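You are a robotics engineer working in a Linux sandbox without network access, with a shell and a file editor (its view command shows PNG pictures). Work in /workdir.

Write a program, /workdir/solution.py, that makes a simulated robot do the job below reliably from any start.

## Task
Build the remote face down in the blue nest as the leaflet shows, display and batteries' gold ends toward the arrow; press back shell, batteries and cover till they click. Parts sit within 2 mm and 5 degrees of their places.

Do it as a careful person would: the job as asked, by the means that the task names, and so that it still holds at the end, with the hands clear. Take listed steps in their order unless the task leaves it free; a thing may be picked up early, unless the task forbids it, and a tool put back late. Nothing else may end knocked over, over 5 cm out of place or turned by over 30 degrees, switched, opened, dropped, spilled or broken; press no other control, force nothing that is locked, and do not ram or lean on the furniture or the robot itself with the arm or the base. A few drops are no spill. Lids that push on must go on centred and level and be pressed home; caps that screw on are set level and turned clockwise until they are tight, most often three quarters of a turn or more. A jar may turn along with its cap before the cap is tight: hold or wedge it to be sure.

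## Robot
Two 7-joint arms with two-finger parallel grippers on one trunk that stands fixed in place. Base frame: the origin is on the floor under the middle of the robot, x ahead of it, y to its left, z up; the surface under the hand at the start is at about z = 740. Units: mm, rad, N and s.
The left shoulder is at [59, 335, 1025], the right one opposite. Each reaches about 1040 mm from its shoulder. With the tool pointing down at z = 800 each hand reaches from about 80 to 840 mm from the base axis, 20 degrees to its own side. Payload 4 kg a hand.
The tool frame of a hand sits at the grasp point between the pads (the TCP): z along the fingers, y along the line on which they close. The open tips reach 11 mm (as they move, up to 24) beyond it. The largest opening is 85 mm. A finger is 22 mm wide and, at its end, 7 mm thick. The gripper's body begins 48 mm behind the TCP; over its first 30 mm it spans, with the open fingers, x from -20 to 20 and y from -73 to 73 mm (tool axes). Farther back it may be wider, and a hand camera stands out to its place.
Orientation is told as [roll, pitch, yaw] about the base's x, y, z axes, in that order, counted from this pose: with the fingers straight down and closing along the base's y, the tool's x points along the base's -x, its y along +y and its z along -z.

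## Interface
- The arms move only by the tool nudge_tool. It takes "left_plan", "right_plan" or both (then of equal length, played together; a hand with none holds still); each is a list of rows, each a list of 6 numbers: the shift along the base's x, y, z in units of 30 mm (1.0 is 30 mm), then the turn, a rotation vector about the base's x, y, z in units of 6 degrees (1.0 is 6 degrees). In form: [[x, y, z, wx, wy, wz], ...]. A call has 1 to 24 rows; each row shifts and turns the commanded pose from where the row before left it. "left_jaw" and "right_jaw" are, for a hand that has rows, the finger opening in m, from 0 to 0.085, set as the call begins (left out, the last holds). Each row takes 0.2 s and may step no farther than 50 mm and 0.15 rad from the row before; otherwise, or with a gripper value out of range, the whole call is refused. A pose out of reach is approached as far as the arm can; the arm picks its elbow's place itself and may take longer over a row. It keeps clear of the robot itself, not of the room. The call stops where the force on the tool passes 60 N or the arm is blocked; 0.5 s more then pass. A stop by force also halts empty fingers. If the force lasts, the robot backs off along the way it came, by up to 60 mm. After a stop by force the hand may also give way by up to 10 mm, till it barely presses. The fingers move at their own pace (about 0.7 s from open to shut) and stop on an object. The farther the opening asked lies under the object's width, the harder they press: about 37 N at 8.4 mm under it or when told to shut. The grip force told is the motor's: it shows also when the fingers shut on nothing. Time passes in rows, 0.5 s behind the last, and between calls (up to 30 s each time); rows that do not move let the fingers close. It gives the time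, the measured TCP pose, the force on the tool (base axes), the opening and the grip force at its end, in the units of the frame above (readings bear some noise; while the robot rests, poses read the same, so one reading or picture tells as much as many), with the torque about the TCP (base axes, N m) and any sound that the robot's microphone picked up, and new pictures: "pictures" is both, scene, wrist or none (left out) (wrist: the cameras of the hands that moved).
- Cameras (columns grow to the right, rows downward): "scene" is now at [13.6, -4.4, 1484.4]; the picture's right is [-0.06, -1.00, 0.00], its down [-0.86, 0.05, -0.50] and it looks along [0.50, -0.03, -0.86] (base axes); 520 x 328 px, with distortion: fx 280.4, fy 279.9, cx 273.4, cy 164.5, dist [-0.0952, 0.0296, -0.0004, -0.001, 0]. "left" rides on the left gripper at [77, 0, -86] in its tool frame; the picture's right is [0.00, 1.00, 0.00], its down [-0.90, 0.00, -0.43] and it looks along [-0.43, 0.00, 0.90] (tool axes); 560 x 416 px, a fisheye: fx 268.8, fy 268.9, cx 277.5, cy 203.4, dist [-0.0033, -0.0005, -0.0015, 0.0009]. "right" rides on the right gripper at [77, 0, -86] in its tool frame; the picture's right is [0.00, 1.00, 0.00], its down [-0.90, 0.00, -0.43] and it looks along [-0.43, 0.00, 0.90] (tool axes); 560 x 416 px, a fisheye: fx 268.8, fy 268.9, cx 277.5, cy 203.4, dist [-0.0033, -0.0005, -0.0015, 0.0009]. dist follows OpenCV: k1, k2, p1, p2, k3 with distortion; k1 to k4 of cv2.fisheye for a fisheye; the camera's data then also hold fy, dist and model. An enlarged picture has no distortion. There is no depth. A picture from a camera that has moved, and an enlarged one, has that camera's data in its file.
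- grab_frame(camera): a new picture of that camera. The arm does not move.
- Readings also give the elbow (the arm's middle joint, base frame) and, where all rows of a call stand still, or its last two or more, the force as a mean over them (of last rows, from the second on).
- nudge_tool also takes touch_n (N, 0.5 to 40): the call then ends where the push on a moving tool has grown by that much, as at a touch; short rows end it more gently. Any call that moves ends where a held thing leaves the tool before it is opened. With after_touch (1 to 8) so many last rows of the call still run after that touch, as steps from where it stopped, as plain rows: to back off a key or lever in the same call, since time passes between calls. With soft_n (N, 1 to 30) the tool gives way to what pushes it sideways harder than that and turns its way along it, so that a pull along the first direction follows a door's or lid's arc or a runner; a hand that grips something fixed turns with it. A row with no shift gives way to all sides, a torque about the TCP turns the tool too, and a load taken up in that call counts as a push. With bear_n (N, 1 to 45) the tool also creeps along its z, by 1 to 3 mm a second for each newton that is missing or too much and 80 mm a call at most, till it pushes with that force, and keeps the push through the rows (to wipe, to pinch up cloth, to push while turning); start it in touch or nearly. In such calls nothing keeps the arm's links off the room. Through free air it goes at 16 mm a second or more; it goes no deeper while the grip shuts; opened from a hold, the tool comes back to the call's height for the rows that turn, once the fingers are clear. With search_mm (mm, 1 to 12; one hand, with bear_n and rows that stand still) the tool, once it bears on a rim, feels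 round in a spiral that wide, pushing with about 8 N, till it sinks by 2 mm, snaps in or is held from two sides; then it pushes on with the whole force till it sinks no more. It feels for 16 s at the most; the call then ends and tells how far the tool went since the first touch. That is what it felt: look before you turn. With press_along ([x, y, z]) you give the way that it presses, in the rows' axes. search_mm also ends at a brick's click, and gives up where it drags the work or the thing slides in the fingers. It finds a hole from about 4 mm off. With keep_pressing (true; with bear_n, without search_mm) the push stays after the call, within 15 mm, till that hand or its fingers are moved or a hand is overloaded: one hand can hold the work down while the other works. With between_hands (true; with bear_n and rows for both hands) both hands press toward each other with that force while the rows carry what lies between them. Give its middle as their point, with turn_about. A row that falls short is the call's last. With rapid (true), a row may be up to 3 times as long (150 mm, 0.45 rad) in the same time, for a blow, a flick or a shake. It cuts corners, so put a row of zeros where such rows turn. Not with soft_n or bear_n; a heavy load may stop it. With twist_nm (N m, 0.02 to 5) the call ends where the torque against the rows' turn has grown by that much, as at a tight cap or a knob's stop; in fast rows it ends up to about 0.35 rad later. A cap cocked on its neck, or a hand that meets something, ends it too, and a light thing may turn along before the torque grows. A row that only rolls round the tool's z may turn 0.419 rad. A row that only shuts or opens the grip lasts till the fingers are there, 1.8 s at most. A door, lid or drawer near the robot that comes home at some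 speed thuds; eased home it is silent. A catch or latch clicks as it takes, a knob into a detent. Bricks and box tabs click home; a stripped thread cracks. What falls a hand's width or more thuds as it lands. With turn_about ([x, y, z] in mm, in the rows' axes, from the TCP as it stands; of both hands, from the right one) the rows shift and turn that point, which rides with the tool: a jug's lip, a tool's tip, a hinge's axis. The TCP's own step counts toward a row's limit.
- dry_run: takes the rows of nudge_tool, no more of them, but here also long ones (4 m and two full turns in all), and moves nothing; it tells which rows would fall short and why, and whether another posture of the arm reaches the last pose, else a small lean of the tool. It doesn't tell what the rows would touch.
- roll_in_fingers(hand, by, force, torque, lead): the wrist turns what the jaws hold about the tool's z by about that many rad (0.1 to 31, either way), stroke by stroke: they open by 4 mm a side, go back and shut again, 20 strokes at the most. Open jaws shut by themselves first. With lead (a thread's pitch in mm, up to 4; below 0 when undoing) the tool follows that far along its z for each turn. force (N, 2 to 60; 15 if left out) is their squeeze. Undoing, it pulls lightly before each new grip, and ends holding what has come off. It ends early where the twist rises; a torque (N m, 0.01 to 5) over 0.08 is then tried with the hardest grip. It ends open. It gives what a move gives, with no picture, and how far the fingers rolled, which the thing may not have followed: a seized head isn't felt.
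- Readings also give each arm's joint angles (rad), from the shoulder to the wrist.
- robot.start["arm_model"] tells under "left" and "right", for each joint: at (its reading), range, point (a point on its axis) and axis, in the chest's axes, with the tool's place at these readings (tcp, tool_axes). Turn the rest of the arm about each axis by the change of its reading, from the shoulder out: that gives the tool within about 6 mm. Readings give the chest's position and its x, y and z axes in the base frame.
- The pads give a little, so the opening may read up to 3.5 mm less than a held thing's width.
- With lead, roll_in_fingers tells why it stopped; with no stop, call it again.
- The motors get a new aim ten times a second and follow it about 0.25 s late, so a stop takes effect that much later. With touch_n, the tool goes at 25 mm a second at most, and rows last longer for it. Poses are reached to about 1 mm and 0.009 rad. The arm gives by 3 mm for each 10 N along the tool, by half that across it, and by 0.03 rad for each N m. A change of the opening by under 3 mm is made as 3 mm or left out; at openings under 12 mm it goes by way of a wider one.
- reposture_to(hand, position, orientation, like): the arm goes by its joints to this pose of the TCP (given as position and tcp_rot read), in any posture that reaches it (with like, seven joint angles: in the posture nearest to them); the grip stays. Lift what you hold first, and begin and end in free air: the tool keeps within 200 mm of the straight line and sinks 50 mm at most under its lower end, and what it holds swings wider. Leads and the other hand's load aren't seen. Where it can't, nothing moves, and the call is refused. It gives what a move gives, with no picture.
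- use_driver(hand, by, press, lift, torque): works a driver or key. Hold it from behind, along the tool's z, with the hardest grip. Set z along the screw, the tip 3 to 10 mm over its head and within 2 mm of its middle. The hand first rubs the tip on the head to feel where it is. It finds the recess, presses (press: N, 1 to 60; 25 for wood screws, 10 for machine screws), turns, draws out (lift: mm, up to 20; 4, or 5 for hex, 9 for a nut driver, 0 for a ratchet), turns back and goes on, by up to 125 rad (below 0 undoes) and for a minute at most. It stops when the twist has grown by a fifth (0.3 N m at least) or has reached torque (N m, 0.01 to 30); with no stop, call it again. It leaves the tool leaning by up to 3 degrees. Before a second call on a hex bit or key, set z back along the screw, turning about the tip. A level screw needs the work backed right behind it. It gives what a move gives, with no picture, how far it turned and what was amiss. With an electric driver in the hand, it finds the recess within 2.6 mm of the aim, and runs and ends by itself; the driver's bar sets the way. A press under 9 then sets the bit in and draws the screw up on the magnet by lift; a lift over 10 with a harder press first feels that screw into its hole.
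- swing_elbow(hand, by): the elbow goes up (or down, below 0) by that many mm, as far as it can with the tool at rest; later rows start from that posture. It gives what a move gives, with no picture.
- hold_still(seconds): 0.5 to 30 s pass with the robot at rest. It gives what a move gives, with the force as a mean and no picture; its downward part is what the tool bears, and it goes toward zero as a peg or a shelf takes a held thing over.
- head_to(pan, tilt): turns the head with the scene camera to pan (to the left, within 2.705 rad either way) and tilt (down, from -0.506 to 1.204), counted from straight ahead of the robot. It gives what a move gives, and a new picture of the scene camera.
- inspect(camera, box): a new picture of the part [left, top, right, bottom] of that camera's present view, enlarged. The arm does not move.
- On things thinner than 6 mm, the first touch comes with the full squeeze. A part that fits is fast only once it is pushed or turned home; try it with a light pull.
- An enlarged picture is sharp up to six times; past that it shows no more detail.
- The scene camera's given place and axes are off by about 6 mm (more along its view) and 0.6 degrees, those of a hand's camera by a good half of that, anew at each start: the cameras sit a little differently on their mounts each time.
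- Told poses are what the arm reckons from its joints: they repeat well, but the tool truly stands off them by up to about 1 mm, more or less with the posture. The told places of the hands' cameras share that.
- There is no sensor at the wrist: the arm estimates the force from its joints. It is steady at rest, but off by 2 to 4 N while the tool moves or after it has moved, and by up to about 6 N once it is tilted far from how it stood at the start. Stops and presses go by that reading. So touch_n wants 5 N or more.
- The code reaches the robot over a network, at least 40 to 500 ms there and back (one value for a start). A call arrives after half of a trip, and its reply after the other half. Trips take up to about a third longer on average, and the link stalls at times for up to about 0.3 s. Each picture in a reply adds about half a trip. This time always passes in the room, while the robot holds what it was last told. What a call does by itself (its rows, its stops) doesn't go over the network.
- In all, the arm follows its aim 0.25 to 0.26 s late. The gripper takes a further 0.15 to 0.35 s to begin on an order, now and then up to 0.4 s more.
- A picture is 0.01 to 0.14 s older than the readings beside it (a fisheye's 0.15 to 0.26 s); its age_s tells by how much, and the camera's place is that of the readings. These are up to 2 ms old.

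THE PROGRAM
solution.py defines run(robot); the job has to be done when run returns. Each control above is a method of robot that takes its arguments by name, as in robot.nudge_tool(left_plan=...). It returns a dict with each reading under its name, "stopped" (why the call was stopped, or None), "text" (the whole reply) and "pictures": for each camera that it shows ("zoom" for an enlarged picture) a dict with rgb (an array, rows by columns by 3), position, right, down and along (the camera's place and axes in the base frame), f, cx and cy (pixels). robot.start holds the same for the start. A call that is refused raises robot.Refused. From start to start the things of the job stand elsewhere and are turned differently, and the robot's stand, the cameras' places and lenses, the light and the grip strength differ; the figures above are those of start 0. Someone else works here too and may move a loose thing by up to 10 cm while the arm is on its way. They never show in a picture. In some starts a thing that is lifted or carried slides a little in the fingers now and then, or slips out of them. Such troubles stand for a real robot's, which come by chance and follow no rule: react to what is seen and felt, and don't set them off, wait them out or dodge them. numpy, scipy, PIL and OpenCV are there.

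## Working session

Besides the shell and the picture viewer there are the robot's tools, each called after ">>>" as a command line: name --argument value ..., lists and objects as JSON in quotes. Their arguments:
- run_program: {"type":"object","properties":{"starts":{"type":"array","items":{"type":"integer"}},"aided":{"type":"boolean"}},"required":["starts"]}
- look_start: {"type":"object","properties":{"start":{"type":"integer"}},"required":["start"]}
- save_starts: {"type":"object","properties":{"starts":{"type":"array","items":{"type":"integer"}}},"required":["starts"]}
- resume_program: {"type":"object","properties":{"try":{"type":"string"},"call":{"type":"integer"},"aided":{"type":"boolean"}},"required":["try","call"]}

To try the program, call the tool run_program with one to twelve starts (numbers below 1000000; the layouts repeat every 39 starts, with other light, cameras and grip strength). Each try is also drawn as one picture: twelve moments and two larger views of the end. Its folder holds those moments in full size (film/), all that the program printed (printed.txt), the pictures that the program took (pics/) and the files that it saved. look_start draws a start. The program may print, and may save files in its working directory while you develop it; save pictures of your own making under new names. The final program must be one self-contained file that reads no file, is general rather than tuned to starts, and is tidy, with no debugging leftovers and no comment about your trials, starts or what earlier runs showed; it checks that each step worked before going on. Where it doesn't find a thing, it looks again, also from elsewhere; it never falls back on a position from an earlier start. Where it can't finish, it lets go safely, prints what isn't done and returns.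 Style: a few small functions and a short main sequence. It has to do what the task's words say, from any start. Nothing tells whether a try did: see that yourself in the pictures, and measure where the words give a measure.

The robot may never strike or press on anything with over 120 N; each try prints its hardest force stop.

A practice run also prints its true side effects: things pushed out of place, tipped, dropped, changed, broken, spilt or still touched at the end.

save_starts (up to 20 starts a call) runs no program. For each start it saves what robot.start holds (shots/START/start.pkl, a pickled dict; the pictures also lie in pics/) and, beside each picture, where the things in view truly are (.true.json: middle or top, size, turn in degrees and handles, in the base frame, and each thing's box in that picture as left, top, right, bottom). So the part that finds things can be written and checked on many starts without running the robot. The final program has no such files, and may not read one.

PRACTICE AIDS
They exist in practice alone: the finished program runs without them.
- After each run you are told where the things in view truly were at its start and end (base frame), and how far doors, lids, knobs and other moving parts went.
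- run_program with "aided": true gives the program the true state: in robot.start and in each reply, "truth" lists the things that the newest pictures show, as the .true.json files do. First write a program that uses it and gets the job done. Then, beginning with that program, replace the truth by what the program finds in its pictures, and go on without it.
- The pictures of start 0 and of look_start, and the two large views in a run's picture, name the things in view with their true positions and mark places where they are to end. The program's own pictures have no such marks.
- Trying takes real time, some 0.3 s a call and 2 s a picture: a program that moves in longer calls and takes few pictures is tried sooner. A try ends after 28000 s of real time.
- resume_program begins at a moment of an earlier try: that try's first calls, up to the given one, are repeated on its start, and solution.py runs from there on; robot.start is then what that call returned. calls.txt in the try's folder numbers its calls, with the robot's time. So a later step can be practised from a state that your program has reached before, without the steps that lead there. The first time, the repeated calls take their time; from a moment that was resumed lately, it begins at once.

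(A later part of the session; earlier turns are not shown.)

```bash
cd /workdir && cat src/4_bench.py src/3_arm.py
```

```text
# ---------------------------------------------------------------- the bench


@dataclass(eq=False)
class Part:
    """seat: its place in the front shell's frame. proud: how much higher it rests until it is pressed home.
    drop: how far above its seat the fingers may have to stop. pose: where it was last seen."""
    name: str
    shape: Shape
    seat: np.ndarray
    proud: float = 0.0
    drop: float = 0.0
    pose: np.ndarray = None
    done: bool = False
    clicked: bool = False
    coaxed: int = 0
    viewpoint: np.ndarray = 0
    failed: list = field(default_factory=list)


class Bench:
    """What is known of the room, and the ways of the arms through it. shell: where the front shell sits or is to sit.
    held: the part in the fingers and its grasp. wedge: a part that may be caught in the display, the display and its
    pose in that part's frame."""

    def __init__(self, robot):
        self.robot, self.arms = robot, [Arm(robot, 'left'), Arm(robot, 'right')]
        self.nest = self.leaflet = self.shell = self.held = self.wedge = None
        self.parts = [
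            Part('front shell', FRONT, pose()),
            Part('display', DISPLAY, pose(45.5, 0, 0.7), drop=4),
            Part('keypad', KEYPAD, pose(-13, 0, -0.9), drop=5),
            Part('infrared window', WINDOW, pose(72.3, 0, 2)),
            Part('circuit board', BOARD, pose(-1, 0, 5)),
            Part('back shell', BACK, pose(0, 0, 4.6), proud=2),
            Part('first battery', BATTERY, pose(-46, 12, 14), proud=5),
            Part('second battery', BATTERY, pose(-46, -12, 14), proud=5),
            Part('battery cover', COVER, pose(-45, 0, 15.2), proud=2)]

    def other(self, arm):
        return self.arms[arm is self.arms[0]]

    def others(self, *parts):
        return [other for other in self.parts if other not in parts and other.pose is not None]

    def seats(self, part):
        return [self.shell @ part.seat @ pose(yaw=yaw) for yaw in ((0, 180) if part.shape.twin else (0,))]

    def offset(self, part, T):
        """How a pose lies relative to the part's seat: x, y, z, yaw, pitch and roll."""
        return min((six(inv(seat) @ T) for seat in self.seats(part)), key=lambda off: abs(off[3]))

    def set_shell(self, T):
        x, y, _, yaw, _, _ = six(T)
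        self.shell = pose(x, y, self.nest[2, 3], yaw)

    def clash(self, points, *parts):
        """How far the points would have to rise to clear all but those parts."""
        near = [other for other in self.others(*parts) if norm(points[:, :2] - other.pose[:2, 3], axis=1).min() < 85]
        return max([sunk(points, self.nest, FIXTURES)] + [sunk(points, other.pose, other.shape.boxes) for other in near])

    def intrusion(self, T):
        """How far a hand reaches into the leaflet; below 0 if it is clear."""
        x, y, z = carried(inv(self.leaflet) @ T, np.r_[BULK, spots((-11, 11), (-45, 45), -15)]).T
        return np.min([x - LEAFLET_SLOPE * z, 215 - abs(y), 265 - z], axis=0).max()

    def parking(self, arm):
        return pose(370, 280 * arm.side + self.nest[1, 3] / 2, 1020, 20 * arm.side)

    def strain(self, arm, T):
        """How awkward a pose is for an arm; infinite if it cannot take it."""
        bulk = carried(T, BULK)
        other = self.parking(self.other(arm))[:2, 3] - [30, 0]
        if not arm.reaches(T) or norm(bulk[:, :2] - other, axis=1).min() < 150 or sunk(bulk, self.nest, FIXTURES, 5) > -8:
            return np.inf
        intrusion, wall = self.intrusion(T), 615 - arm.side * (arm.elbow(T)[1] - self.nest[1, 3])
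        if intrusion > -10 or wall < 70 or not (10 < arm.bend(T) < 110 or arm.side * T[1, 2] > 0.85):
            return np.inf
        tight = max(0, intrusion + 35) / 5 + max(0, 130 - wall) / 15 + max(0, norm(arm.wrist(T)) - 690) / 50
        return (tilt(T) / 30) ** 2 + tight - arm.side * T[1, 3] / 1000

    def roomy(self, arm, T):
        """The nearest pose from which the hand can turn all the way round."""
        x, y, z = cruising(T)[:3, 3]
        out = np.array([min(x, self.nest[0, 3] - 40), np.clip(y, self.nest[1, 3] - 330, self.nest[1, 3] + 330)]) - arm.shoulder[:2]
        swing = 310 * np.sin(np.radians(tilt(T)))
        out *= np.clip(norm(out), min(320 + swing, 510), max(700 - swing, 510)) / norm(out)
        return pose(*(arm.shoulder[:2] + out), z, *six(T)[3:])

    def travel(self, arm, T, opening=None, alone=True):
        """Goes up, across and down to a pose, with the other arm out of the way."""
        if alone:
            self.park(self.other(arm))
        if arm.awry:
            clear = self.roomy(arm, arm.aim)
            arm.move(cruising(arm.aim), raised(clear, max(0, CRUISE + 80 - clear[2, 3])), step=20, touch_n=30)
            arm.unfold()
        start, end = arm.unwound(cruising(arm.aim)), arm.unwound(cruising(T))
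        grazing = self.leaflet is not None and max(self.intrusion(pose(*way)) for way in np.linspace(start, end, 20)) > -10
        detour = [self.roomy(arm, arm.aim), self.roomy(arm, T)] if grazing or abs(end[3] - start[3]) > 25 else []
        arm.move(cruising(arm.aim), *detour, cruising(T), T, opening=opening, rest=2)

    def park(self, arm):
        if norm(arm.aim[:3, 3] - self.parking(arm)[:3, 3]) > 10:
            self.travel(arm, self.parking(arm), alone=False)


# ---------------------------------------------------------------- finding things


def plans_of(bench, views):
    """The views from above, for the part of the table that the leaflet does not hide."""
    def allowed(eye, points):
        eye, ends = (carried(inv(bench.leaflet), p) @ [[1, 0, 0], [0, 1, 0], [-LEAFLET_SLOPE, 0, 1]] for p in (eye, points))
        crossing = eye + (ends - eye) * eye[0] / np.minimum(eye[0] - ends[..., :1], -1)
        hidden = (ends[..., 0] > 0) & (abs(crossing[..., 1]) < 215) & (crossing[..., 2] < 275)
        return ~hidden & (abs(points[..., :2] - bench.nest[:2, 3]) < [390, 600]).all(-1)
    return [Plan(view, allowed) for view in views]


def spot_nest(bench):
    """A first idea of where the nest is, from the head."""
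    for pan in (0.0, 0.3, -0.3):
        bench.robot.head_to(pan=pan, tilt=0.87)
        view = View(bench.robot.inspect(camera='scene', box=[150, 44, 390, 284])['pictures']['zoom'])
        for score, T in Plan(view, lambda eye, points: points[..., 0] < 820).search(NEST, 1):
            if score > 0.4:
                bench.nest = pose(*T[:3, 3])
                return
    raise Setback('the nest was not found')


def overlook(bench, arm, point, turn=15):
    """A wide view from high above a point of the table."""
    out = point - arm.shoulder[:2]
    out *= np.clip(norm(out), 300, 580) / norm(out)
    camera = pose(*(out + arm.shoulder[:2]), TABLE + 350, np.degrees(np.arctan2(out[1], out[0])) + turn * arm.side)
    bench.travel(arm, camera @ pose(77, 0, -86), 85)
    return arm.look(carried(camera, [110, 0, -350]), 460)


def survey(bench, shift=0):
    return [overlook(bench, arm, bench.nest[:2, 3] + [x + shift, (y + shift) * arm.side])
            for arm in bench.arms for x, y in ((-190, 330), (-10, 330), (-10, 110), (-190, 110))]


def spot_leaflet(bench, views):
    """Finds the middle of the leaflet's foot, by the white within its outline."""
    feet = [bench.nest @ pose(x, y, -12, yaw) for x, y, yaw in product(range(80, 230, 7), range(-192, 193, 12), range(-21, 22, 3))]

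    def whiteness(inset):
        rim = spots([inset], range(-200, 201, 20), max(0, inset) / LEAFLET_SLOPE)
        rim += [(z * LEAFLET_SLOPE, (210 - inset) * side, z) for z in range(10, 135, 13) for side in (1, -1)]
        points = np.array([carried(foot, rim) for foot in feet])
        shown = [view.shows(points) for view in views]
        white = sum(sample(colour_share(view.tints, 'white'), view.pixels(points)) * mask for view, mask in zip(views, shown))
        return (white / np.maximum(sum(shown), 1)).mean(1)
    scores = whiteness(4) - whiteness(-7)
    if scores.max() < 0.25:
        raise Setback('the leaflet was not found')
    bench.leaflet = feet[scores.argmax()]


def viewpoint(bench, arm, target, turn, aside, distance=175):
    """A pose from which the hand's camera looks down at a point, leaning toward the shoulder as far as is needed."""
    out = target - arm.shoulder
    frame = pose(*target, np.degrees(np.arctan2(out[1], out[0])))
    hand = pose(yaw=turn * arm.side) @ pose(77 - 0.22 * distance, aside, distance - 86)
    return min((frame @ pose(pitch=-lean) @ hand for lean in range(0, 41, 4)), key=lambda T: bench.strain(arm, T))


def close_views(bench, part, target, size):
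    """Two views of a point from side by side: by the arm that has it easiest, but not as the part was last looked at."""
    ways = []
    for arm, turn, middle in product(bench.arms, (30, 105, 180, 255), (0, 45, -45)):
        poses = [viewpoint(bench, arm, target, turn, middle + aside) for aside in (-42, 42)]
        cost = sum(bench.strain(arm, T) for T in poses) + arm.distance(poses[0]) / 400 + abs(middle) / 45
        ways.append((cost + 2 * (norm(poses[0] - part.viewpoint) < 10), arm, poses))
    cost, arm, poses = min(ways, key=lambda way: way[0])
    part.viewpoint, views = poses[0], []
    for T in poses if cost < np.inf else ():
        bench.travel(arm, T, 85)
        views.append(arm.look(target, size))
    return views


def measure_nest(bench, plans):
    """Sets both hands' cameras right on the nest, and takes the nest's pose from them."""
    found = candidates(plans, NEST)
    if not found:
        raise Setback('the nest was not found')
    x, y, _, yaw, _, _ = six(found[0][1])
    bench.nest, seen = pose(x, y, TABLE + 12, yaw), []
    for arm in bench.arms:
        views = []
        for turn, aside, distance in ((30, 0, 260), (30, -30, 175), (120, 0, 175), (210, 30, 175), (295, 0, 175)):
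            T = viewpoint(bench, arm, bench.nest[:3, 3], turn, aside, distance)
            if bench.strain(arm, T) < np.inf:
                bench.travel(arm, T, 85)
                views.append(arm.look(bench.nest[:3, 3], 230))
        seen.append(calibrate(arm, views, bench.nest))
    bench.nest = bench.shell = seen[0] @ pose(*six(inv(seen[0]) @ seen[1]) / 2)


def overlapped(bench, part, T):
    """The other parts within whose outline the middle of a pose lies."""
    return [other for other in bench.others(part) if sunk(T[None, :3, 3], other.pose, other.shape.boxes) > -999]


def doubtful(bench, part, T):
    """Whether what looks like the part at that pose may well be a piece of another loose part."""
    return part.shape is not DISPLAY and any(not other.done for other in overlapped(bench, part, T))


def leads(bench, part, plans):
    """Where the plans' views may show the part, the likeliest first: score, shape and pose."""
    found = []
    for shape in (WINDOW, FALLEN_WINDOW) if part.shape in WINDOWS else (part.shape,):
        for score, T in candidates(plans, shape):
            within = overlapped(bench, part, T)
            taken = any(other.shape is shape for other in within)
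            if not taken and all(norm(T[:3, 3] - lead[2][:3, 3]) > 8 or lead[1] is not shape for lead in found):
                found.append((score / (2 if within and shape is not DISPLAY else 1), shape, T))
    return sorted((lead for lead in found if lead[0] > 0.12), key=lambda lead: -lead[0])


def drift(bench, views):
    """What to apply to poses from these views so that the nest in them comes to lie on the known one."""
    return bench.nest @ inv(fit(views, NEST, bench.nest, (2, 1.2, 0.7, 0.5), (0.7, 0.7, 0.5, 0.2, 0.1, 0.1))[0])


def examine(bench, part, guess):
    """Looks closely where the part should be. Tells whether it was there."""
    at_nest = norm(guess[:2, 3] - bench.nest[:2, 3]) < 85
    views = close_views(bench, part, (bench.nest if at_nest else guess)[:3, 3], 230 if at_nest else 2 * max(part.shape.size) + 70)
    if not views:
        return False
    if at_nest and bench.parts[0].done and part.shape not in (BACK, COVER):
        follow_shell(bench, views)

    def check(shape, T):
        seen = IN_PLACE.get(shape, shape) if norm(bench.offset(part, T)[:4]) < 4 else shape
        T, agreement = best_fit(views, seen, T, (5, 5, seen.bob, 8, seen.sway, seen.sway))
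        buried = soft(sunk(carried(T, shape.underside), bench.nest, FIXTURES, -2) - shape.hollow, 2, 4)
        score = agreement * (0.6 + 0.4 * colour_score(views, seen, T)) * (1 - 0.4 * buried)
        return score * (0.8 if doubtful(bench, part, T) else 1) - seen.least, shape, T
    best = check(part.shape, guess)
    if best[0] < 0.28:
        found = leads(bench, part, plans_of(bench, views))[:4]
        best = max([best] + [check(shape, T) for _, shape, T in found], key=lambda lead: lead[0])
    if best[0] < 0:
        return False
    _, part.shape, part.pose = best
    if at_nest:
        part.pose = drift(bench, views) @ part.pose
    return True


def follow_shell(bench, views):
    """Updates where the shell sits within the play of the nest. If one end rides on the nest's blocks, it is slid back;
    if it is gone, the work begins anew."""
    front, back = (next(part for part in bench.parts if part.shape is shape) for shape in (FRONT, BACK))
    top, shape = (back, BACK) if back.done else (front, RIM)
    shift = drift(bench, views)
    guess = inv(shift) @ bench.shell @ top.seat
    T, agreement = fit(views, shape, guess, (1.5, 1, 0.7, 0.5), (1, 1, 0.2, 0.6, 0.05, 0.05))
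    for pitch in (1.5, -1.5) if agreement < 0.96 and top.coaxed < 5 else ():
        riding, better = best_fit(views, shape, T @ pose(z=2, pitch=pitch), (4, 4, 2, 3, 2, 3))
        off = inv(bench.nest @ top.seat) @ shift @ riding
        if better > max(0.7, agreement + 0.04) and carried(off, shape.underside)[:, 2].max() > 2.8:
            top.pose, top.coaxed, bench.shell = shift @ riding, top.coaxed + 1, bench.nest
            slide(bench, top, bench.nest @ top.seat @ inv(off), 58 * np.sign(off[2, 0]))
            top.pose = bench.nest @ top.seat
            raise Setback('the shell had left its seat')
    if agreement > 0.38:
        bench.set_shell(shift @ T)
    elif not back.done:
        for part in bench.parts:
            part.pose, part.done = None if part.done and part is not front else part.pose, False
        bench.shell = bench.nest
        raise Setback('the front shell has left the nest')


def locate(bench, part):
    """Finds the part: where it was last seen, else round there, else anywhere on the table."""
    last = part.pose
    if last is not None and examine(bench, part, last):
        return
    part.pose = None
    for shift in (0, 60) if last is None else (None, 0, 60):
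        if shift is None:
            arm = min(bench.arms, key=lambda arm: norm(arm.shoulder - last[:3, 3]))
            views = [overlook(bench, arm, last[:2, 3] + [-70, y]) for y in (-50, 50)]
        else:
            views = survey(bench, shift)
        for _, part.shape, T in leads(bench, part, plans_of(bench, views))[:3]:
            if examine(bench, part, T):
                return
    raise Setback(f'the {part.name} was not found')


def take_stock(bench, shift):
    """Finds the nest and all parts."""
    for arm in bench.arms:
        arm.unfold()
    spot_nest(bench)
    views = survey(bench, shift)
    spot_leaflet(bench, views)
    measure_nest(bench, plans_of(bench, views))
    plans, unsure = plans_of(bench, views), []
    for part in sorted(bench.parts, key=lambda part: -part.shape.size[0]):
        score, part.shape, part.pose = (leads(bench, part, plans) or [(0, part.shape, None)])[0]
        if score < 0.3:
            unsure.append(part)
    for part in unsure:
        with suppress(Setback):
            locate(bench, part)


# ---------------------------------------------------------------- the arms

CRUISE = TABLE + 84     # of the TCP: what hangs from the fingers then clears all parts
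MOUNT = pose(-77, 0, 86, 90, 0, 154.5)
BULK = np.array(spots((-20, 20), (-73, 0, 73), 48) + spots((-100, -55), (-28, 28), 68) + spots((-100, -55), (-28, 28), 105)
                + [point for z in (90, 150, 310) for point in spots((-42, 42), (-42, 42), z)], float)


class Setback(Exception):
    """A step did not work; it may after another look."""


class Hopeless(Exception):
    """The job cannot be finished."""


def fingertips(width, opening):
    """Points on the ends of the fingers as they shut from an opening to a width; first one finger's, then the other's."""
    profile = [(-11, 14), (-11, 3), (-10, 0.8), (-8, 0), (-4, 0), (0, 0), (4, 0), (8, 0), (10, 0.8), (11, 3), (11, 14)]
    ys = np.linspace(width / 2 + 0.5, opening / 2 + 7, 4)
    return np.array([(x, side * y, z - tip(width)) for side in (1, -1) for y in ys for x, z in profile])


def sunk(points, T, boxes, margin=1.0):
    """How far the points would have to rise to clear the boxes of a thing at T; below 0 if they are clear."""
    x, y, z = carried(inv(T), points).T[:, :, None]
    x0, x1, y0, y1, top = boxes.T
    return np.where((x > x0 - margin) & (x < x1 + margin) & (y > y0 - margin) & (y < y1 + margin), top - z, -999).max()


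def cruising(T):
    return raised(T, max(0.0, CRUISE - T[2, 3]))


class Arm:
    """One arm with its camera. aim is the pose that it was last told to take; awry, that it needs a new posture."""

    def __init__(self, robot, name):
        self.robot, self.name, self.side = robot, name, 1 if name == 'left' else -1
        self.shoulder = np.array([60.0, 330.0 * self.side, 1025.0])
        self.lens, self.camera_error = robot.start['pictures'][name], np.eye(4)
        self.clicks, self.awry = 0, False
        self.read(robot.start)
        self.aim = self.pose

    def read(self, reply):
        self.pose = pose(*reply[self.name + '_position'], *np.degrees(reply[self.name + '_tcp_rot'])[::-1])
        self.opening = reply[self.name + '_grip_width']
        self.clicks += 'snap' in reply['text'] or 'click' in reply['text']
        self.awry |= reply[self.name + '_joint angles'][5] < 0
        return reply

    def wrist(self, T):
        return carried(T, [0, 0, 309.5]) - self.shoulder

    def twist(self, T):
        """The wrist's bearing from the shoulder, and the hand's turn from there within the last joint's range."""
        x, y, _ = self.wrist(T)
        bearing = np.degrees(np.arctan2(y, x))
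        return bearing, (self.side * (six(T)[3] - bearing) + 18) % 360 - 18

    def reaches(self, T):
        return all(300 < norm(self.wrist(way)) < 724 for way in (T, cruising(T))) and 10 < self.twist(T)[1] < 315

    def elbow(self, T):
        """Where the elbow will be: it swings outward when the hand leans that way or is little twisted."""
        reach = norm(self.wrist(T))
        axis = self.wrist(T) / reach
        out = np.cross([0, 0, self.side], axis) / norm(axis[:2])
        up = np.cross(axis, out) * self.side
        swing = 0.35 * np.arctan2(T[:3, 2] @ out, T[:3, 2] @ up) + np.radians(21 - 0.18 * self.twist(T)[1])
        along = (421 ** 2 - 314 ** 2 + reach ** 2) / (2 * reach)
        return self.shoulder + along * axis + np.sqrt(421 ** 2 - along ** 2) * (np.cos(swing) * up + np.sin(swing) * out)

    def bend(self, T):
        """By how much the hand points lower than the forearm. The wrist cannot be led through 0."""
        forearm = self.shoulder + self.wrist(T) - self.elbow(T)
        left = np.cross([0, 0, 1], self.wrist(T)) / norm(self.wrist(T)[:2])
        return np.degrees(np.arctan2(np.cross(T[:3, 2], forearm) @ left, -T[:3, 2] @ forearm))

    def unwound(self, T):
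        bearing, turn = self.twist(T)
        return np.r_[T[:3, 3], bearing + self.side * turn, six(T)[4:]]

    def distance(self, T):
        return norm(self.unwound(T) - self.unwound(self.aim))

    def unfold(self):
        """Takes a ready posture with the elbow up, from whatever posture the arm is in."""
        self.awry = False
        for x, y, z, yaw in ((400, 270, 1020, 0.17), (430, 150, 1100, 1.6), (450, 300, 1150, 3.0), (330, 330, 1100, 0.5)):
            with suppress(self.robot.Refused):
                self.read(self.robot.reposture_to(hand=self.name, position=[x, y * self.side, z], orientation=[0, 0, yaw * self.side],
                                                  like=[-0.2, 0.25, -0.6, 1.8, 0.15, 1.2, 2.7 - yaw]))
                break
        self.aim = self.pose

    def rows(self, goals, step):
        rows = []
        for here, there in zip([self.aim, *goals], goals):
            start = self.unwound(here)
            way = self.unwound(there) - start
            count = int(np.ceil(max(norm(way[:3]) / step, abs(way[3:]).sum() / 7.5, 0.1)))
            poses = [pose(*start + np.round(way * i / count, 1)) for i in range(count + 1)]
            rows += [[*(b[:3, 3] - a[:3, 3]) / 30, *Rotation.from_matrix(b[:3, :3] @ a[:3, :3].T).as_rotvec(degrees=True) / 6]
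                     for a, b in zip(poses, poses[1:])]
        return rows

    def move(self, *goals, opening=None, step=40.0, rest=0, **settings):
        """Goes through the goals in straight lines. Gives the last reply."""
        rows = self.rows(goals, step) + [[0.0] * 6] * rest
        if opening is not None:
            settings[self.name + '_jaw'] = float(np.clip(opening, 0, 85)) / 1000
        for first in range(0, len(rows), 24):
            reply = self.read(self.robot.nudge_tool(**{self.name + '_plan': rows[first:first + 24]}, **settings))
            if reply['stopped']:
                break
        aim = goals[-1] if goals else self.aim
        off = six(inv(aim) @ self.pose)
        feeling = 'touch_n' in settings
        if reply['stopped'] or not feeling and (norm(off[:3]) > 4 or norm(off[3:]) > 2):
            self.aim = self.pose
        else:
            self.aim = aim if feeling else aim @ pose(*off / 2)
        if not feeling and (reply['stopped'] or norm(off[:3]) > 15 or norm(off[3:]) > 10):
            self.awry |= not reply['stopped']
            raise Setback(f'the {self.name} arm did not get through: {reply["stopped"]}')
        return reply

    def look(self, target, size):
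        """An enlarged picture of a patch round the target."""
        x, y, z = carried(inv(self.pose @ MOUNT), target)
        aside = max(np.hypot(x, y), 1e-6)
        middle = np.array([self.lens['cx'], self.lens['cy']]) + self.lens['f'] * np.arctan2(aside, z) * np.array([x, y]) / aside
        half = np.clip(self.lens['f'] * np.arctan(size / 2 / np.hypot(aside, z)), 47, 165)
        middle = np.clip(middle, half, np.array(self.lens['rgb'].shape[1::-1]) - half)
        reply = self.robot.inspect(camera=self.name, box=[int(v) for v in (*middle - half, *middle + half)])
        return View(reply['pictures']['zoom'], self)
```

```bash
cd /workdir && cat src/2_vision.py; cat src/9_debug.py
```

```text
# ---------------------------------------------------------------- seeing


def soft(value, low, high):
    return np.clip((value - low) / (high - low), 0, 1)


def sample(image, pixels):
    return cv2.remap(image, pixels.astype(np.float32), None, cv2.INTER_LINEAR, borderMode=cv2.BORDER_REPLICATE)


class View:
    """An enlarged picture, with the camera that took it and, for a hand's camera, the arm."""

    def __init__(self, picture, arm=None):
        self.arm, self.rgb = arm, picture['rgb']
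        self.focal, self.centre = picture['f'], np.array([picture['cx'], picture['cy']])
        self.told = camera_pose(picture)
        self.smooth = cv2.GaussianBlur(self.rgb.astype(np.float32) + 8, (0, 0), 1.0)
        self.light = np.log(self.smooth)
        self.clear = np.pad(np.ones(np.subtract(self.rgb.shape[:2], 10), np.uint8), 5)
        if arm:
            self.hand, self.opening = arm.pose, arm.opening

    @property
    def camera(self):
        return self.told @ self.arm.camera_error if self.arm else self.told

    def pixels(self, points):
        seen = carried(inv(self.camera), points)
        return self.centre + self.focal * seen[..., :2] / np.maximum(seen[..., 2:], 1)

    def shows(self, points):
        """Which points lie in the picture and not behind the gripper or a blanked thing."""
        column, row = np.moveaxis(self.pixels(points).clip(0, np.array(self.clear.shape[::-1]) - 1).astype(int), -1, 0)
        clear = self.clear[row, column] > 0
        if self.arm:
            eye = carried(inv(self.hand), self.camera[:3, 3])
            ray = carried(inv(self.hand), points) - eye
            for x in (-12, 12):
                share = (x - eye[0]) / np.maximum(ray[..., 0], 1e-3)
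                gap, z = self.opening / 2 - abs(eye[1] + share * ray[..., 1]), eye[2] + share * ray[..., 2]
                clear &= (share > 1) | (z < -tip(self.opening) - 1) | (gap > np.where(z > 15, min(8, self.opening / 8), 0.7)) & (z < 42)
        return clear

    def blank(self, shape, T):
        """Leaves out what lies behind a thing from now on."""
        length, width, height = np.add(shape.size, 1)
        corners = product((-length, length), (-width, width), (shape.underside[0, 2], height))
        cv2.fillConvexPoly(self.clear, cv2.convexHull(self.pixels(carried(T, list(corners))).astype(np.int32)), 0)

    @cached_property
    def tints(self):
        """Red and blue against green, and lightness, all counted from the table's."""
        red, green, blue = np.moveaxis(self.light, 2, 0)
        tints = np.dstack([red - green, blue - green, (red + green + blue) / 3])
        table = tints[(abs(tints[..., 0] + 0.18) < 0.1) & (abs(tints[..., 1] + 0.1) < 0.07)]
        return tints - (np.median(table, 0) if len(table) > 3000 else [-0.18, -0.1, np.median(tints[..., 2])])


def camera_pose(picture):
    left, _, right = np.linalg.svd(np.column_stack([picture['right'], picture['down'], picture['along']]))
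    T = pose(*picture['position'])
    T[:3, :3] = left @ right
    return T


def colour_share(tints, colour):
    """From 0 to 1, how surely the tints are of that colour."""
    red, blue, light = np.moveaxis(tints, -1, 0)
    tests = {
        'other': lambda: 1 - tests['white'](),
        'white': lambda: soft(np.hypot(red - 0.15, blue - 0.1), 0.11, 0.06) * soft(light, -0.3, 0.1),
        'grey': lambda: soft(np.hypot(red - 0.09, blue - 0.16), 0.1, 0.05) * soft(light, -0.3, -0.05),
        'blue': lambda: soft(blue - red, 0.25, 0.45) * soft(blue, 0.2, 0.3),
        'green': lambda: soft(red + blue, -0.05, -0.25) * soft(red, 0.1, 0),
        'gold': lambda: soft(red - blue, 0.4, 0.7) * soft(2 * red + 1.6 * blue, 0.1, -0.1),
        'orange': lambda: soft(red - blue, 0.3, 0.55) * soft(red, 0.3, 0.4) * soft(2 * red + 1.6 * blue, 0, 0.2),
        'red': lambda: soft(red, 0.3, 0.55) * soft(blue, -0.1, 0.05)}
    return tests[colour]().astype(np.float32)


def outline(shape, T, eye):
    """The edge samples as they stand out for an eye: points and tangents in the part's frame, and shades.
    Where a side shows as so thin a strip that its two edges cannot be told apart, they are left out."""
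    eye = carried(inv(T), eye)
    roll = pose(roll=np.degrees(np.arctan2(-eye[1], eye[2])) if shape.rolls else 0)[:3, :3]
    eye = eye @ roll
    x, y, low, high, nx, ny, shade = shape.edges.T
    strip = (nx * (eye[0] - x) + ny * (eye[1] - y)) * (high - low) / eye[2]
    plain = (strip < 0.3) | (strip > 1.1) | (shade >= RED)
    points, tangents = np.c_[x, y, np.where(strip > 0, low, high)], np.c_[-ny, nx, 0 * nx]
    return points[plain] @ roll.T, tangents[plain] @ roll.T, shade[plain].astype(int)


def peak(curves, merit):
    """For each curve, the place and height of its summit of most merit; the height is 0 where it has none."""
    before, here, after = curves[:, :-2], curves[:, 1:-1], curves[:, 2:]
    merit = merit[:, 1:-1] * (here >= before) * (here >= after)
    best = np.arange(len(curves)), merit.argmax(1)
    before, here, after = before[best], here[best], after[best]
    return best[1] + 1 + np.clip((before - after) / np.minimum(before - 2 * here + after, -1e-6) / 2, -0.5, 0.5), here * (merit[best] > 0)


def match(view, shape, T, reach):
    """Seeks each edge sample within reach of where T puts it. Gives the samples in view, the pixels at which they
    were found, their normals per mm and how clear they were."""
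    points, tangents, shade = outline(shape, T, view.camera[:3, 3])
    shown = view.shows(carried(T, points))
    if shown.sum() < 3:
        return np.zeros((0, 3)), np.zeros((0, 2)), np.zeros((0, 2)), np.zeros(0)
    points, tangents, shade = points[shown], tangents[shown], shade[shown]
    pixels = view.pixels(carried(T, points))
    along = view.pixels(carried(T, points + tangents)) - pixels
    along /= norm(along, axis=1, keepdims=True)
    inward = np.c_[along[:, 1], -along[:, 0]]
    scale = view.focal / carried(inv(view.camera) @ T, points)[:, 2].clip(20)
    span = int(reach * np.median(scale)) + 4
    steps = np.arange(-span, span + 1)
    tracks = pixels[:, None] + inward[:, None] * steps[:, None]
    profile = sum(sample(view.smooth, tracks + aside * along[:, None]) for aside in (-1.5, 0, 1.5)) / 3
    slope = np.gradient(np.log(profile), axis=1)
    strength = np.where(shade[:, None] == ANY, norm(slope, axis=2) / 1.5, (slope * CONTRASTS[shade, None]).sum(2))
    rough, height = peak(strength, np.sqrt(strength.clip(0, 0.15)) * np.exp(-(steps / span) ** 2))
    steep = norm(np.gradient(profile, axis=1), axis=2)
    near = (abs(steps + span - rough[:, None]) < 0.7 * scale[:, None] + 1) * steep
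    fine, found = peak(steep, near)
    shift = np.where(found > 0, fine, rough) - span
    return points, pixels + inward * shift[:, None], inward / scale[:, None], soft(height, 0.008, 0.03)


def misses(view, T, matched):
    """By how many mm the samples miss the edges that were found."""
    points, pixels, normals, _ = matched
    return ((view.pixels(carried(T, points)) - pixels) * normals).sum(1)


def solve(errors, weights, start, doubt, slack):
    """Least squares that ignores errors far beyond slack, with a pull of the unknowns toward 0 within doubt."""
    x, doubt = np.array(start, float), np.array(doubt, float)
    now = errors(x)
    slopes = np.column_stack([(errors(x + step) - now) / 0.01 for step in np.eye(len(x)) * 0.01])
    for widen in (4, 2, 1, 1):
        trust = weights / (1 + (now / slack / widen) ** 2) / (slack + 0.25) ** 2
        step = -np.linalg.solve((slopes.T * trust) @ slopes + np.diag(doubt ** -2.0), (slopes.T * trust) @ now + x / doubt ** 2)
        x, now = x + step, now + slopes @ step
    return x


def fit(views, shape, guess, reaches, doubt, shift=(0, 0)):
    """The pose that lays the shape's edges on those in the views, and the share of them that then agree."""
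    x = np.r_[shift, 0, 0, 0, 0]
    for reach in reaches:
        matches = [match(view, shape, guess @ pose(*x), reach) for view in views]

        def errors(x):
            T = guess @ pose(*x)
            return np.concatenate([misses(view, T, matched) for view, matched in zip(views, matches)])
        weights = np.concatenate([matched[3] for matched in matches])
        x = solve(errors, weights, x, doubt, reach / 3)
    agree = weights * soft(abs(errors(x)), 0.7, 0.35)
    return guess @ pose(*x), agree.sum() / max(len(agree), len(shape.edges) / 2)


def best_fit(views, shape, guess, doubt):
    """The best of several fits round the guess, since a single one may catch on a neighbouring edge."""
    fits = [fit(views, shape, guess, (1.2, 0.7, 0.5), doubt, shift) for shift in product((0, 1.3, -1.3), repeat=2)]
    return max(fits + [fit(views, shape, guess, (4, 3, 2, 1.2, 0.7, 0.5), doubt)], key=lambda found: found[1])


def calibrate(arm, views, nest):
    """Finds how the hand's camera sits on its mount from several views of the nest. Gives the nest's pose."""
    x, seen = np.zeros(9), [fit([view], NEST, nest, (10, 6, 3, 1.5, 0.8), (9, 9, 5, 5, 1, 1))[0] for view in views]

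    def errors(x):
        arm.camera_error = pose(*x[:6])
        return np.concatenate([misses(view, nest @ pose(x[6], x[7], 0, x[8]), matched) for view, matched in zip(views, matches)])
    for reach in (0.8, 1.5, 0.8, 0.5):
        matches = [match(view, NEST, T, reach) for view, T in zip(views, seen)]
        x = solve(errors, np.concatenate([matched[3] for matched in matches]), x, (4, 4, 4, 0.5, 0.5, 0.5, 20, 20, 9), reach)
        errors(x)
        seen = [nest @ pose(x[6], x[7], 0, x[8])] * len(views)
    return seen[0]


def colour_score(views, shape, T):
    """How well the colours at T are those of the shape."""
    scores = []
    for colour, points in shape.colours.items():
        points = carried(T, points)
        shares = [colour_share(sample(view.tints, view.pixels(points)[None])[0], colour)[view.shows(points)] for view in views]
        scores.append(max(share.sum() / len(points) for share in shares))
    return np.prod(scores)


class Plan:
    """A view redrawn from straight above at 1 mm a pixel, with how strongly edges run in each of 16 directions."""
    HALF, LEVEL = 330, TABLE + 11

    def __init__(self, view, allowed):
        self.view = view
        ray = view.camera[:3, :3] @ [*(np.array(view.rgb.shape[1::-1]) / 2 - view.centre) / view.focal, 1]
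        self.corner = (view.camera[:3, 3] + ray * (self.LEVEL - view.camera[2, 3]) / ray[2])[:2] - self.HALF
        cells = np.moveaxis(np.mgrid[:2 * self.HALF, :2 * self.HALF], 0, 2)
        points = np.dstack([cells + self.corner, np.full(cells.shape[:2], self.LEVEL)])
        pixels, self.shown = view.pixels(points), view.shows(points)
        self.allowed = self.shown & allowed(view.camera[:3, 3], points)
        self.tints = sample(view.tints, pixels)
        light = sample(view.light, pixels)
        slope = np.stack([cv2.Sobel(light, -1, 0, 1), cv2.Sobel(light, -1, 1, 0)], -1) / 8
        steepest = np.take_along_axis(slope, norm(slope, axis=3).argmax(2)[..., None, None], 2)[:, :, 0]
        self.edges = np.stack([self.directions(slope.mean(2), False), self.directions(steepest, True)])

    def directions(self, slope, either_way):
        size = norm(slope, axis=2)
        clear, layers = soft(size, 0.015, 0.06) * self.shown, []
        for turn in np.arange(16) * np.pi / 8:
            facing = -(slope @ np.float32([np.cos(turn), np.sin(turn)])) / (size + 1e-6)
            layer = clear * soft(abs(facing) if either_way else facing, 0.8, 0.96)
            layers.append(cv2.GaussianBlur(cv2.dilate(np.uint8(255 * layer), np.ones((3, 3))), (0, 0), 1.0))
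        return np.stack(layers)

    def search(self, shape, count=3):
        """The likeliest level poses of the shape, with their scores."""
        size = 2 * self.HALF
        shares = {colour: cv2.blur(colour_share(self.tints, colour) * self.allowed, (3, 3)) for colour in shape.colours}
        main, anchor = next(iter(shape.colours.items()))
        anchor = np.mean(anchor, 0)[:2]
        blot = max(3, int(np.ptp(shape.colours[main], axis=0).min(initial=99, where=[True, True, False])))
        cells = 2 * np.argwhere(cv2.blur(shares[main], (blot, blot))[::2, ::2] > 0.3)
        if not len(cells):
            return []
        cells = cells[::1 + len(cells) // 8000] @ [size, 1]
        edges = shape.edges[::1 + len(shape.edges) // 100]
        yaws = np.arange(0, 180 if shape.twin else 360, np.clip(250 / max(shape.size[:2]), 4, 10))
        scores = np.zeros((len(yaws), len(cells)))
        for score, yaw in zip(scores, yaws):
            turn = pose(yaw=yaw)[:2, :2]

            def taken(image, points, layers=0):
                offsets = np.round((points[:, :2] - anchor) @ turn.T).astype(int) @ [size, 1] + layers * size * size
                return image.ravel().take(cells[:, None] + offsets, mode='clip').mean(1)
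            facing = np.degrees(np.arctan2(edges[:, 5], edges[:, 4])) + yaw + 180 * (edges[:, 6] == DARK)
            layers = np.round(facing / 22.5).astype(int) % 16 + 16 * ~np.isin(edges[:, 6], (LIGHT, DARK))
            score += taken(self.edges, edges, layers) / 255
            score += sum(taken(shares[c], np.array(p)) for c, p in shape.colours.items()) / len(shares) / 2
        found = []
        for _ in range(count):
            i, j = np.unravel_index(scores.argmax(), scores.shape)
            at = pose(*(self.corner + divmod(cells[j], size)), self.LEVEL - shape.edges[:, 3].mean(), yaws[i])
            found.append((scores[i, j], at @ pose(*-anchor)))
            near = np.hypot(cells // size - cells[j] // size, cells % size - cells[j] % size) < 12
            scores[np.ix_(abs((yaws - yaws[i] + 180) % 360 - 180) < 30, near)] = 0
        return found


def candidates(plans, shape):
    """Poses at which the plans' views may show the shape, with their scores, the best first."""
    views, found = [plan.view for plan in plans], []
    hits = sorted(((score, T, plan.view) for plan in plans for score, T in plan.search(shape)), key=lambda hit: -hit[0])
    for _, T, view in hits[:12]:
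        ray = T[:3, 3] - view.camera[:3, 3]
        near = [v for v in views if v.shows(carried(T, shape.edges[:, :3])).mean() > 0.5] or [view]
        guesses = [pose(*ray * (TABLE + height - T[2, 3]) / ray[2]) @ T for height in (1, 7, 13, 19)]
        T, agreement = max((fit(near, shape, guess, (4, 3, 2, 1.2, 0.7), (5, 5, 4, 8, shape.sway, shape.sway)) for guess in guesses), key=lambda f: f[1])
        if TABLE - 6 < T[2, 3] < TABLE + 42 and tilt(T) < 40:
            found.append((agreement * (0.3 + 0.7 * colour_score(near, shape, T)), T))
    return sorted(found, key=lambda f: -f[0])


# ================= DEBUG (not part of the final program)
import pickle, traceback, time as _time, sys as _sys
np.set_printoptions(suppress=True, linewidth=220, precision=2)
import io
_out, _print = io.StringIO(), print
def print(*a): _print(*a, file=_out)
LOG, TAG, B, MOVES = [], ['start'], [None], []
def _rel(T):
    b = B[0]
    return six(inv(b.nest) @ T).round(1) if b and b.nest is not None and T is not None else None
_read = Arm.read
def _read2(self, reply):
    self.reply = reply
    return _read(self, reply)
Arm.read = _read2
_look = Arm.look
def _look2(self, target, size):
    v = _look(self, target, size)
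    v.index = len(LOG)
    LOG.append(dict(rgb=v.rgb, f=v.focal, cx=v.centre[0], cy=v.centre[1], position=v.told[:3, 3], right=v.told[:3, 0], down=v.told[:3, 1], along=v.told[:3, 2],
                    tag=' '.join(TAG[-2:]), hand=self.name, H=v.hand, jaw=v.opening, truth=self.reply.get('truth'), fits=[], cal=self.camera_error))
    return v
Arm.look = _look2
_move = Arm.move
def _move2(self, *g, **k):
    try:
        return _move(self, *g, **k)
    finally:
        r = self.reply; h = self.name
        MOVES.append((h, self.pose, r[h + '_elbow'], r[h + '_joint angles'], B[0].nest if B[0] else None))
        heard = [l for l in r['text'].split('\n') if 'heard' in l]
        if r['stopped'] or heard or 'touch_n' in k or 'bear_n' in k or (not g and 'opening' in k) or (g and norm(g[-1][:3, 3] - self.pose[:3, 3]) > 2):
            print(f"      mv {h[0]} t{r['time']:.0f}", _rel(self.pose), 'miss', (self.pose[:3, 3] - g[-1][:3, 3]).round(1) if g else '', 'F', r[h + '_wrist_force'], 'w', r[h + '_grip_width'], r[h + '_finger_force'], (r['stopped'] or '')[:90 if 'search_mm' not in k else 400], heard or '', r['text'][:300].replace(chr(10), '|') if 'bear_n' in k else '')
Arm.move = _move2

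_rep = Arm.unfold
def _rep2(self):
    _rep(self); print('      unfold', self.name, six(self.pose).round(), self.reply[self.name + '_joint angles'], self.reply['stopped'])
Arm.unfold = _rep2
_fit = fit
NAMES = {id(v): k for k, v in list(globals().items()) if isinstance(v, Shape)}
NAMES.update({id(v): NAMES[id(k)] for k, v in IN_PLACE.items()})
def fit(views, shape, guess, *a, **k):
    T, q = _fit(views, shape, guess, *a, **k)
    who = _sys._getframe(1).f_code.co_name
    if who == 'measure_grip': NAMES[id(shape)] = NAMES[id(B[0].held[0].shape)]
    if who not in ('<genexpr>', '<listcomp>', 'candidates', 'calibrate', 'best_fit'): _note(who, views, shape, guess, T, q)
    return T, q
def _note(who, views, shape, guess, T, q):
    for v in views:
        if hasattr(v, 'index'): LOG[v.index]['fits'].append((who, NAMES.get(id(shape)), T, q, guess))
    print(f"      fit {who} {NAMES.get(id(shape))} {[getattr(v, 'index', -1) for v in views]} q{q:.2f}", _rel(T), 'd', six(inv(guess) @ T).round(1))
_best_fit = best_fit
def best_fit(views, shape, guess, *a):
    T, q = _best_fit(views, shape, guess, *a)
    _note(_sys._getframe(1).f_code.co_name, views, shape, guess, T, q)
    return T, q
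def _wrap(name):
    f = globals()[name]
    def g(*a, **k):
        part = next((x for x in a if isinstance(x, Part)), None)
        if isinstance(a[0], Bench): B[0] = a[0]
        gr = next((x for x in a if isinstance(x, Grasp)), None)
        if name in ('push_out', 'brace'): print('      caught', six(a[-1]).round(1), 'host', _rel(a[1].pose))
        print('  ' * (len(TAG) - 1) + name, part.name if part else '', (gr.arm.name, six(gr.hand).round(1), gr.width, round(gr.cost, 1)) if gr else '')
        TAG.append(name + (' ' + part.name.split()[0] if part else ''))
        try:
            return f(*a, **k)
        finally:
            TAG.pop()
            b = B[0]
            if name == 'locate' and part.pose is not None:
                off = b.offset(part, part.pose)
                print('      =>', part.name, NAMES[id(part.shape)], _rel(part.pose), ('off %s' % off.round(1)) if norm(off[:2]) < 30 else '')
            if name == 'take_stock' and b.nest is not None:
                print('nest', six(b.nest), 'leaflet', _rel(b.leaflet), [six(arm.camera_error) for arm in b.arms])
                for p in b.parts: print('   ', p.name, NAMES[id(p.shape)], _rel(p.pose))
    globals()[name] = g
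for _n in ('take_stock', 'measure_nest', 'survey', 'locate', 'pick', 'insert', 'set_aside', 'press', 'stand_up', 'slide', 'untangle', 'work_loose', 'brace', 'push_out'):
    if _n in globals(): _wrap(_n)
_run = run
def run(robot):
    try:
        _run(robot)
    except Exception:
        traceback.print_exc(file=_out)
    finally:
        for z in LOG: z['rgb'] = cv2.imencode('.jpg', np.ascontiguousarray(z['rgb']), [1, 97])[1]
        pickle.dump(LOG, open('log.pkl', 'wb'))
        pickle.dump(MOVES, open('moves.pkl', 'wb'))
        b = B[0]
        if b: pickle.dump(dict(nest=b.nest, leaflet=b.leaflet, cal=[a.camera_error for a in b.arms], parts=[(NAMES[id(p.shape)], p.pose) for p in b.parts]), open('state.pkl', 'wb'))
        print('cpu', round(_time.process_time()), 'MB', __import__('resource').getrusage(0).ru_maxrss // 1024, 'pictures', len(LOG), 'done', [p.name for p in b.parts if p.done] if b else None)
        open('dbg.txt', 'w').write(_out.getvalue())
        _print(_out.getvalue().splitlines()[-2][:60])
```

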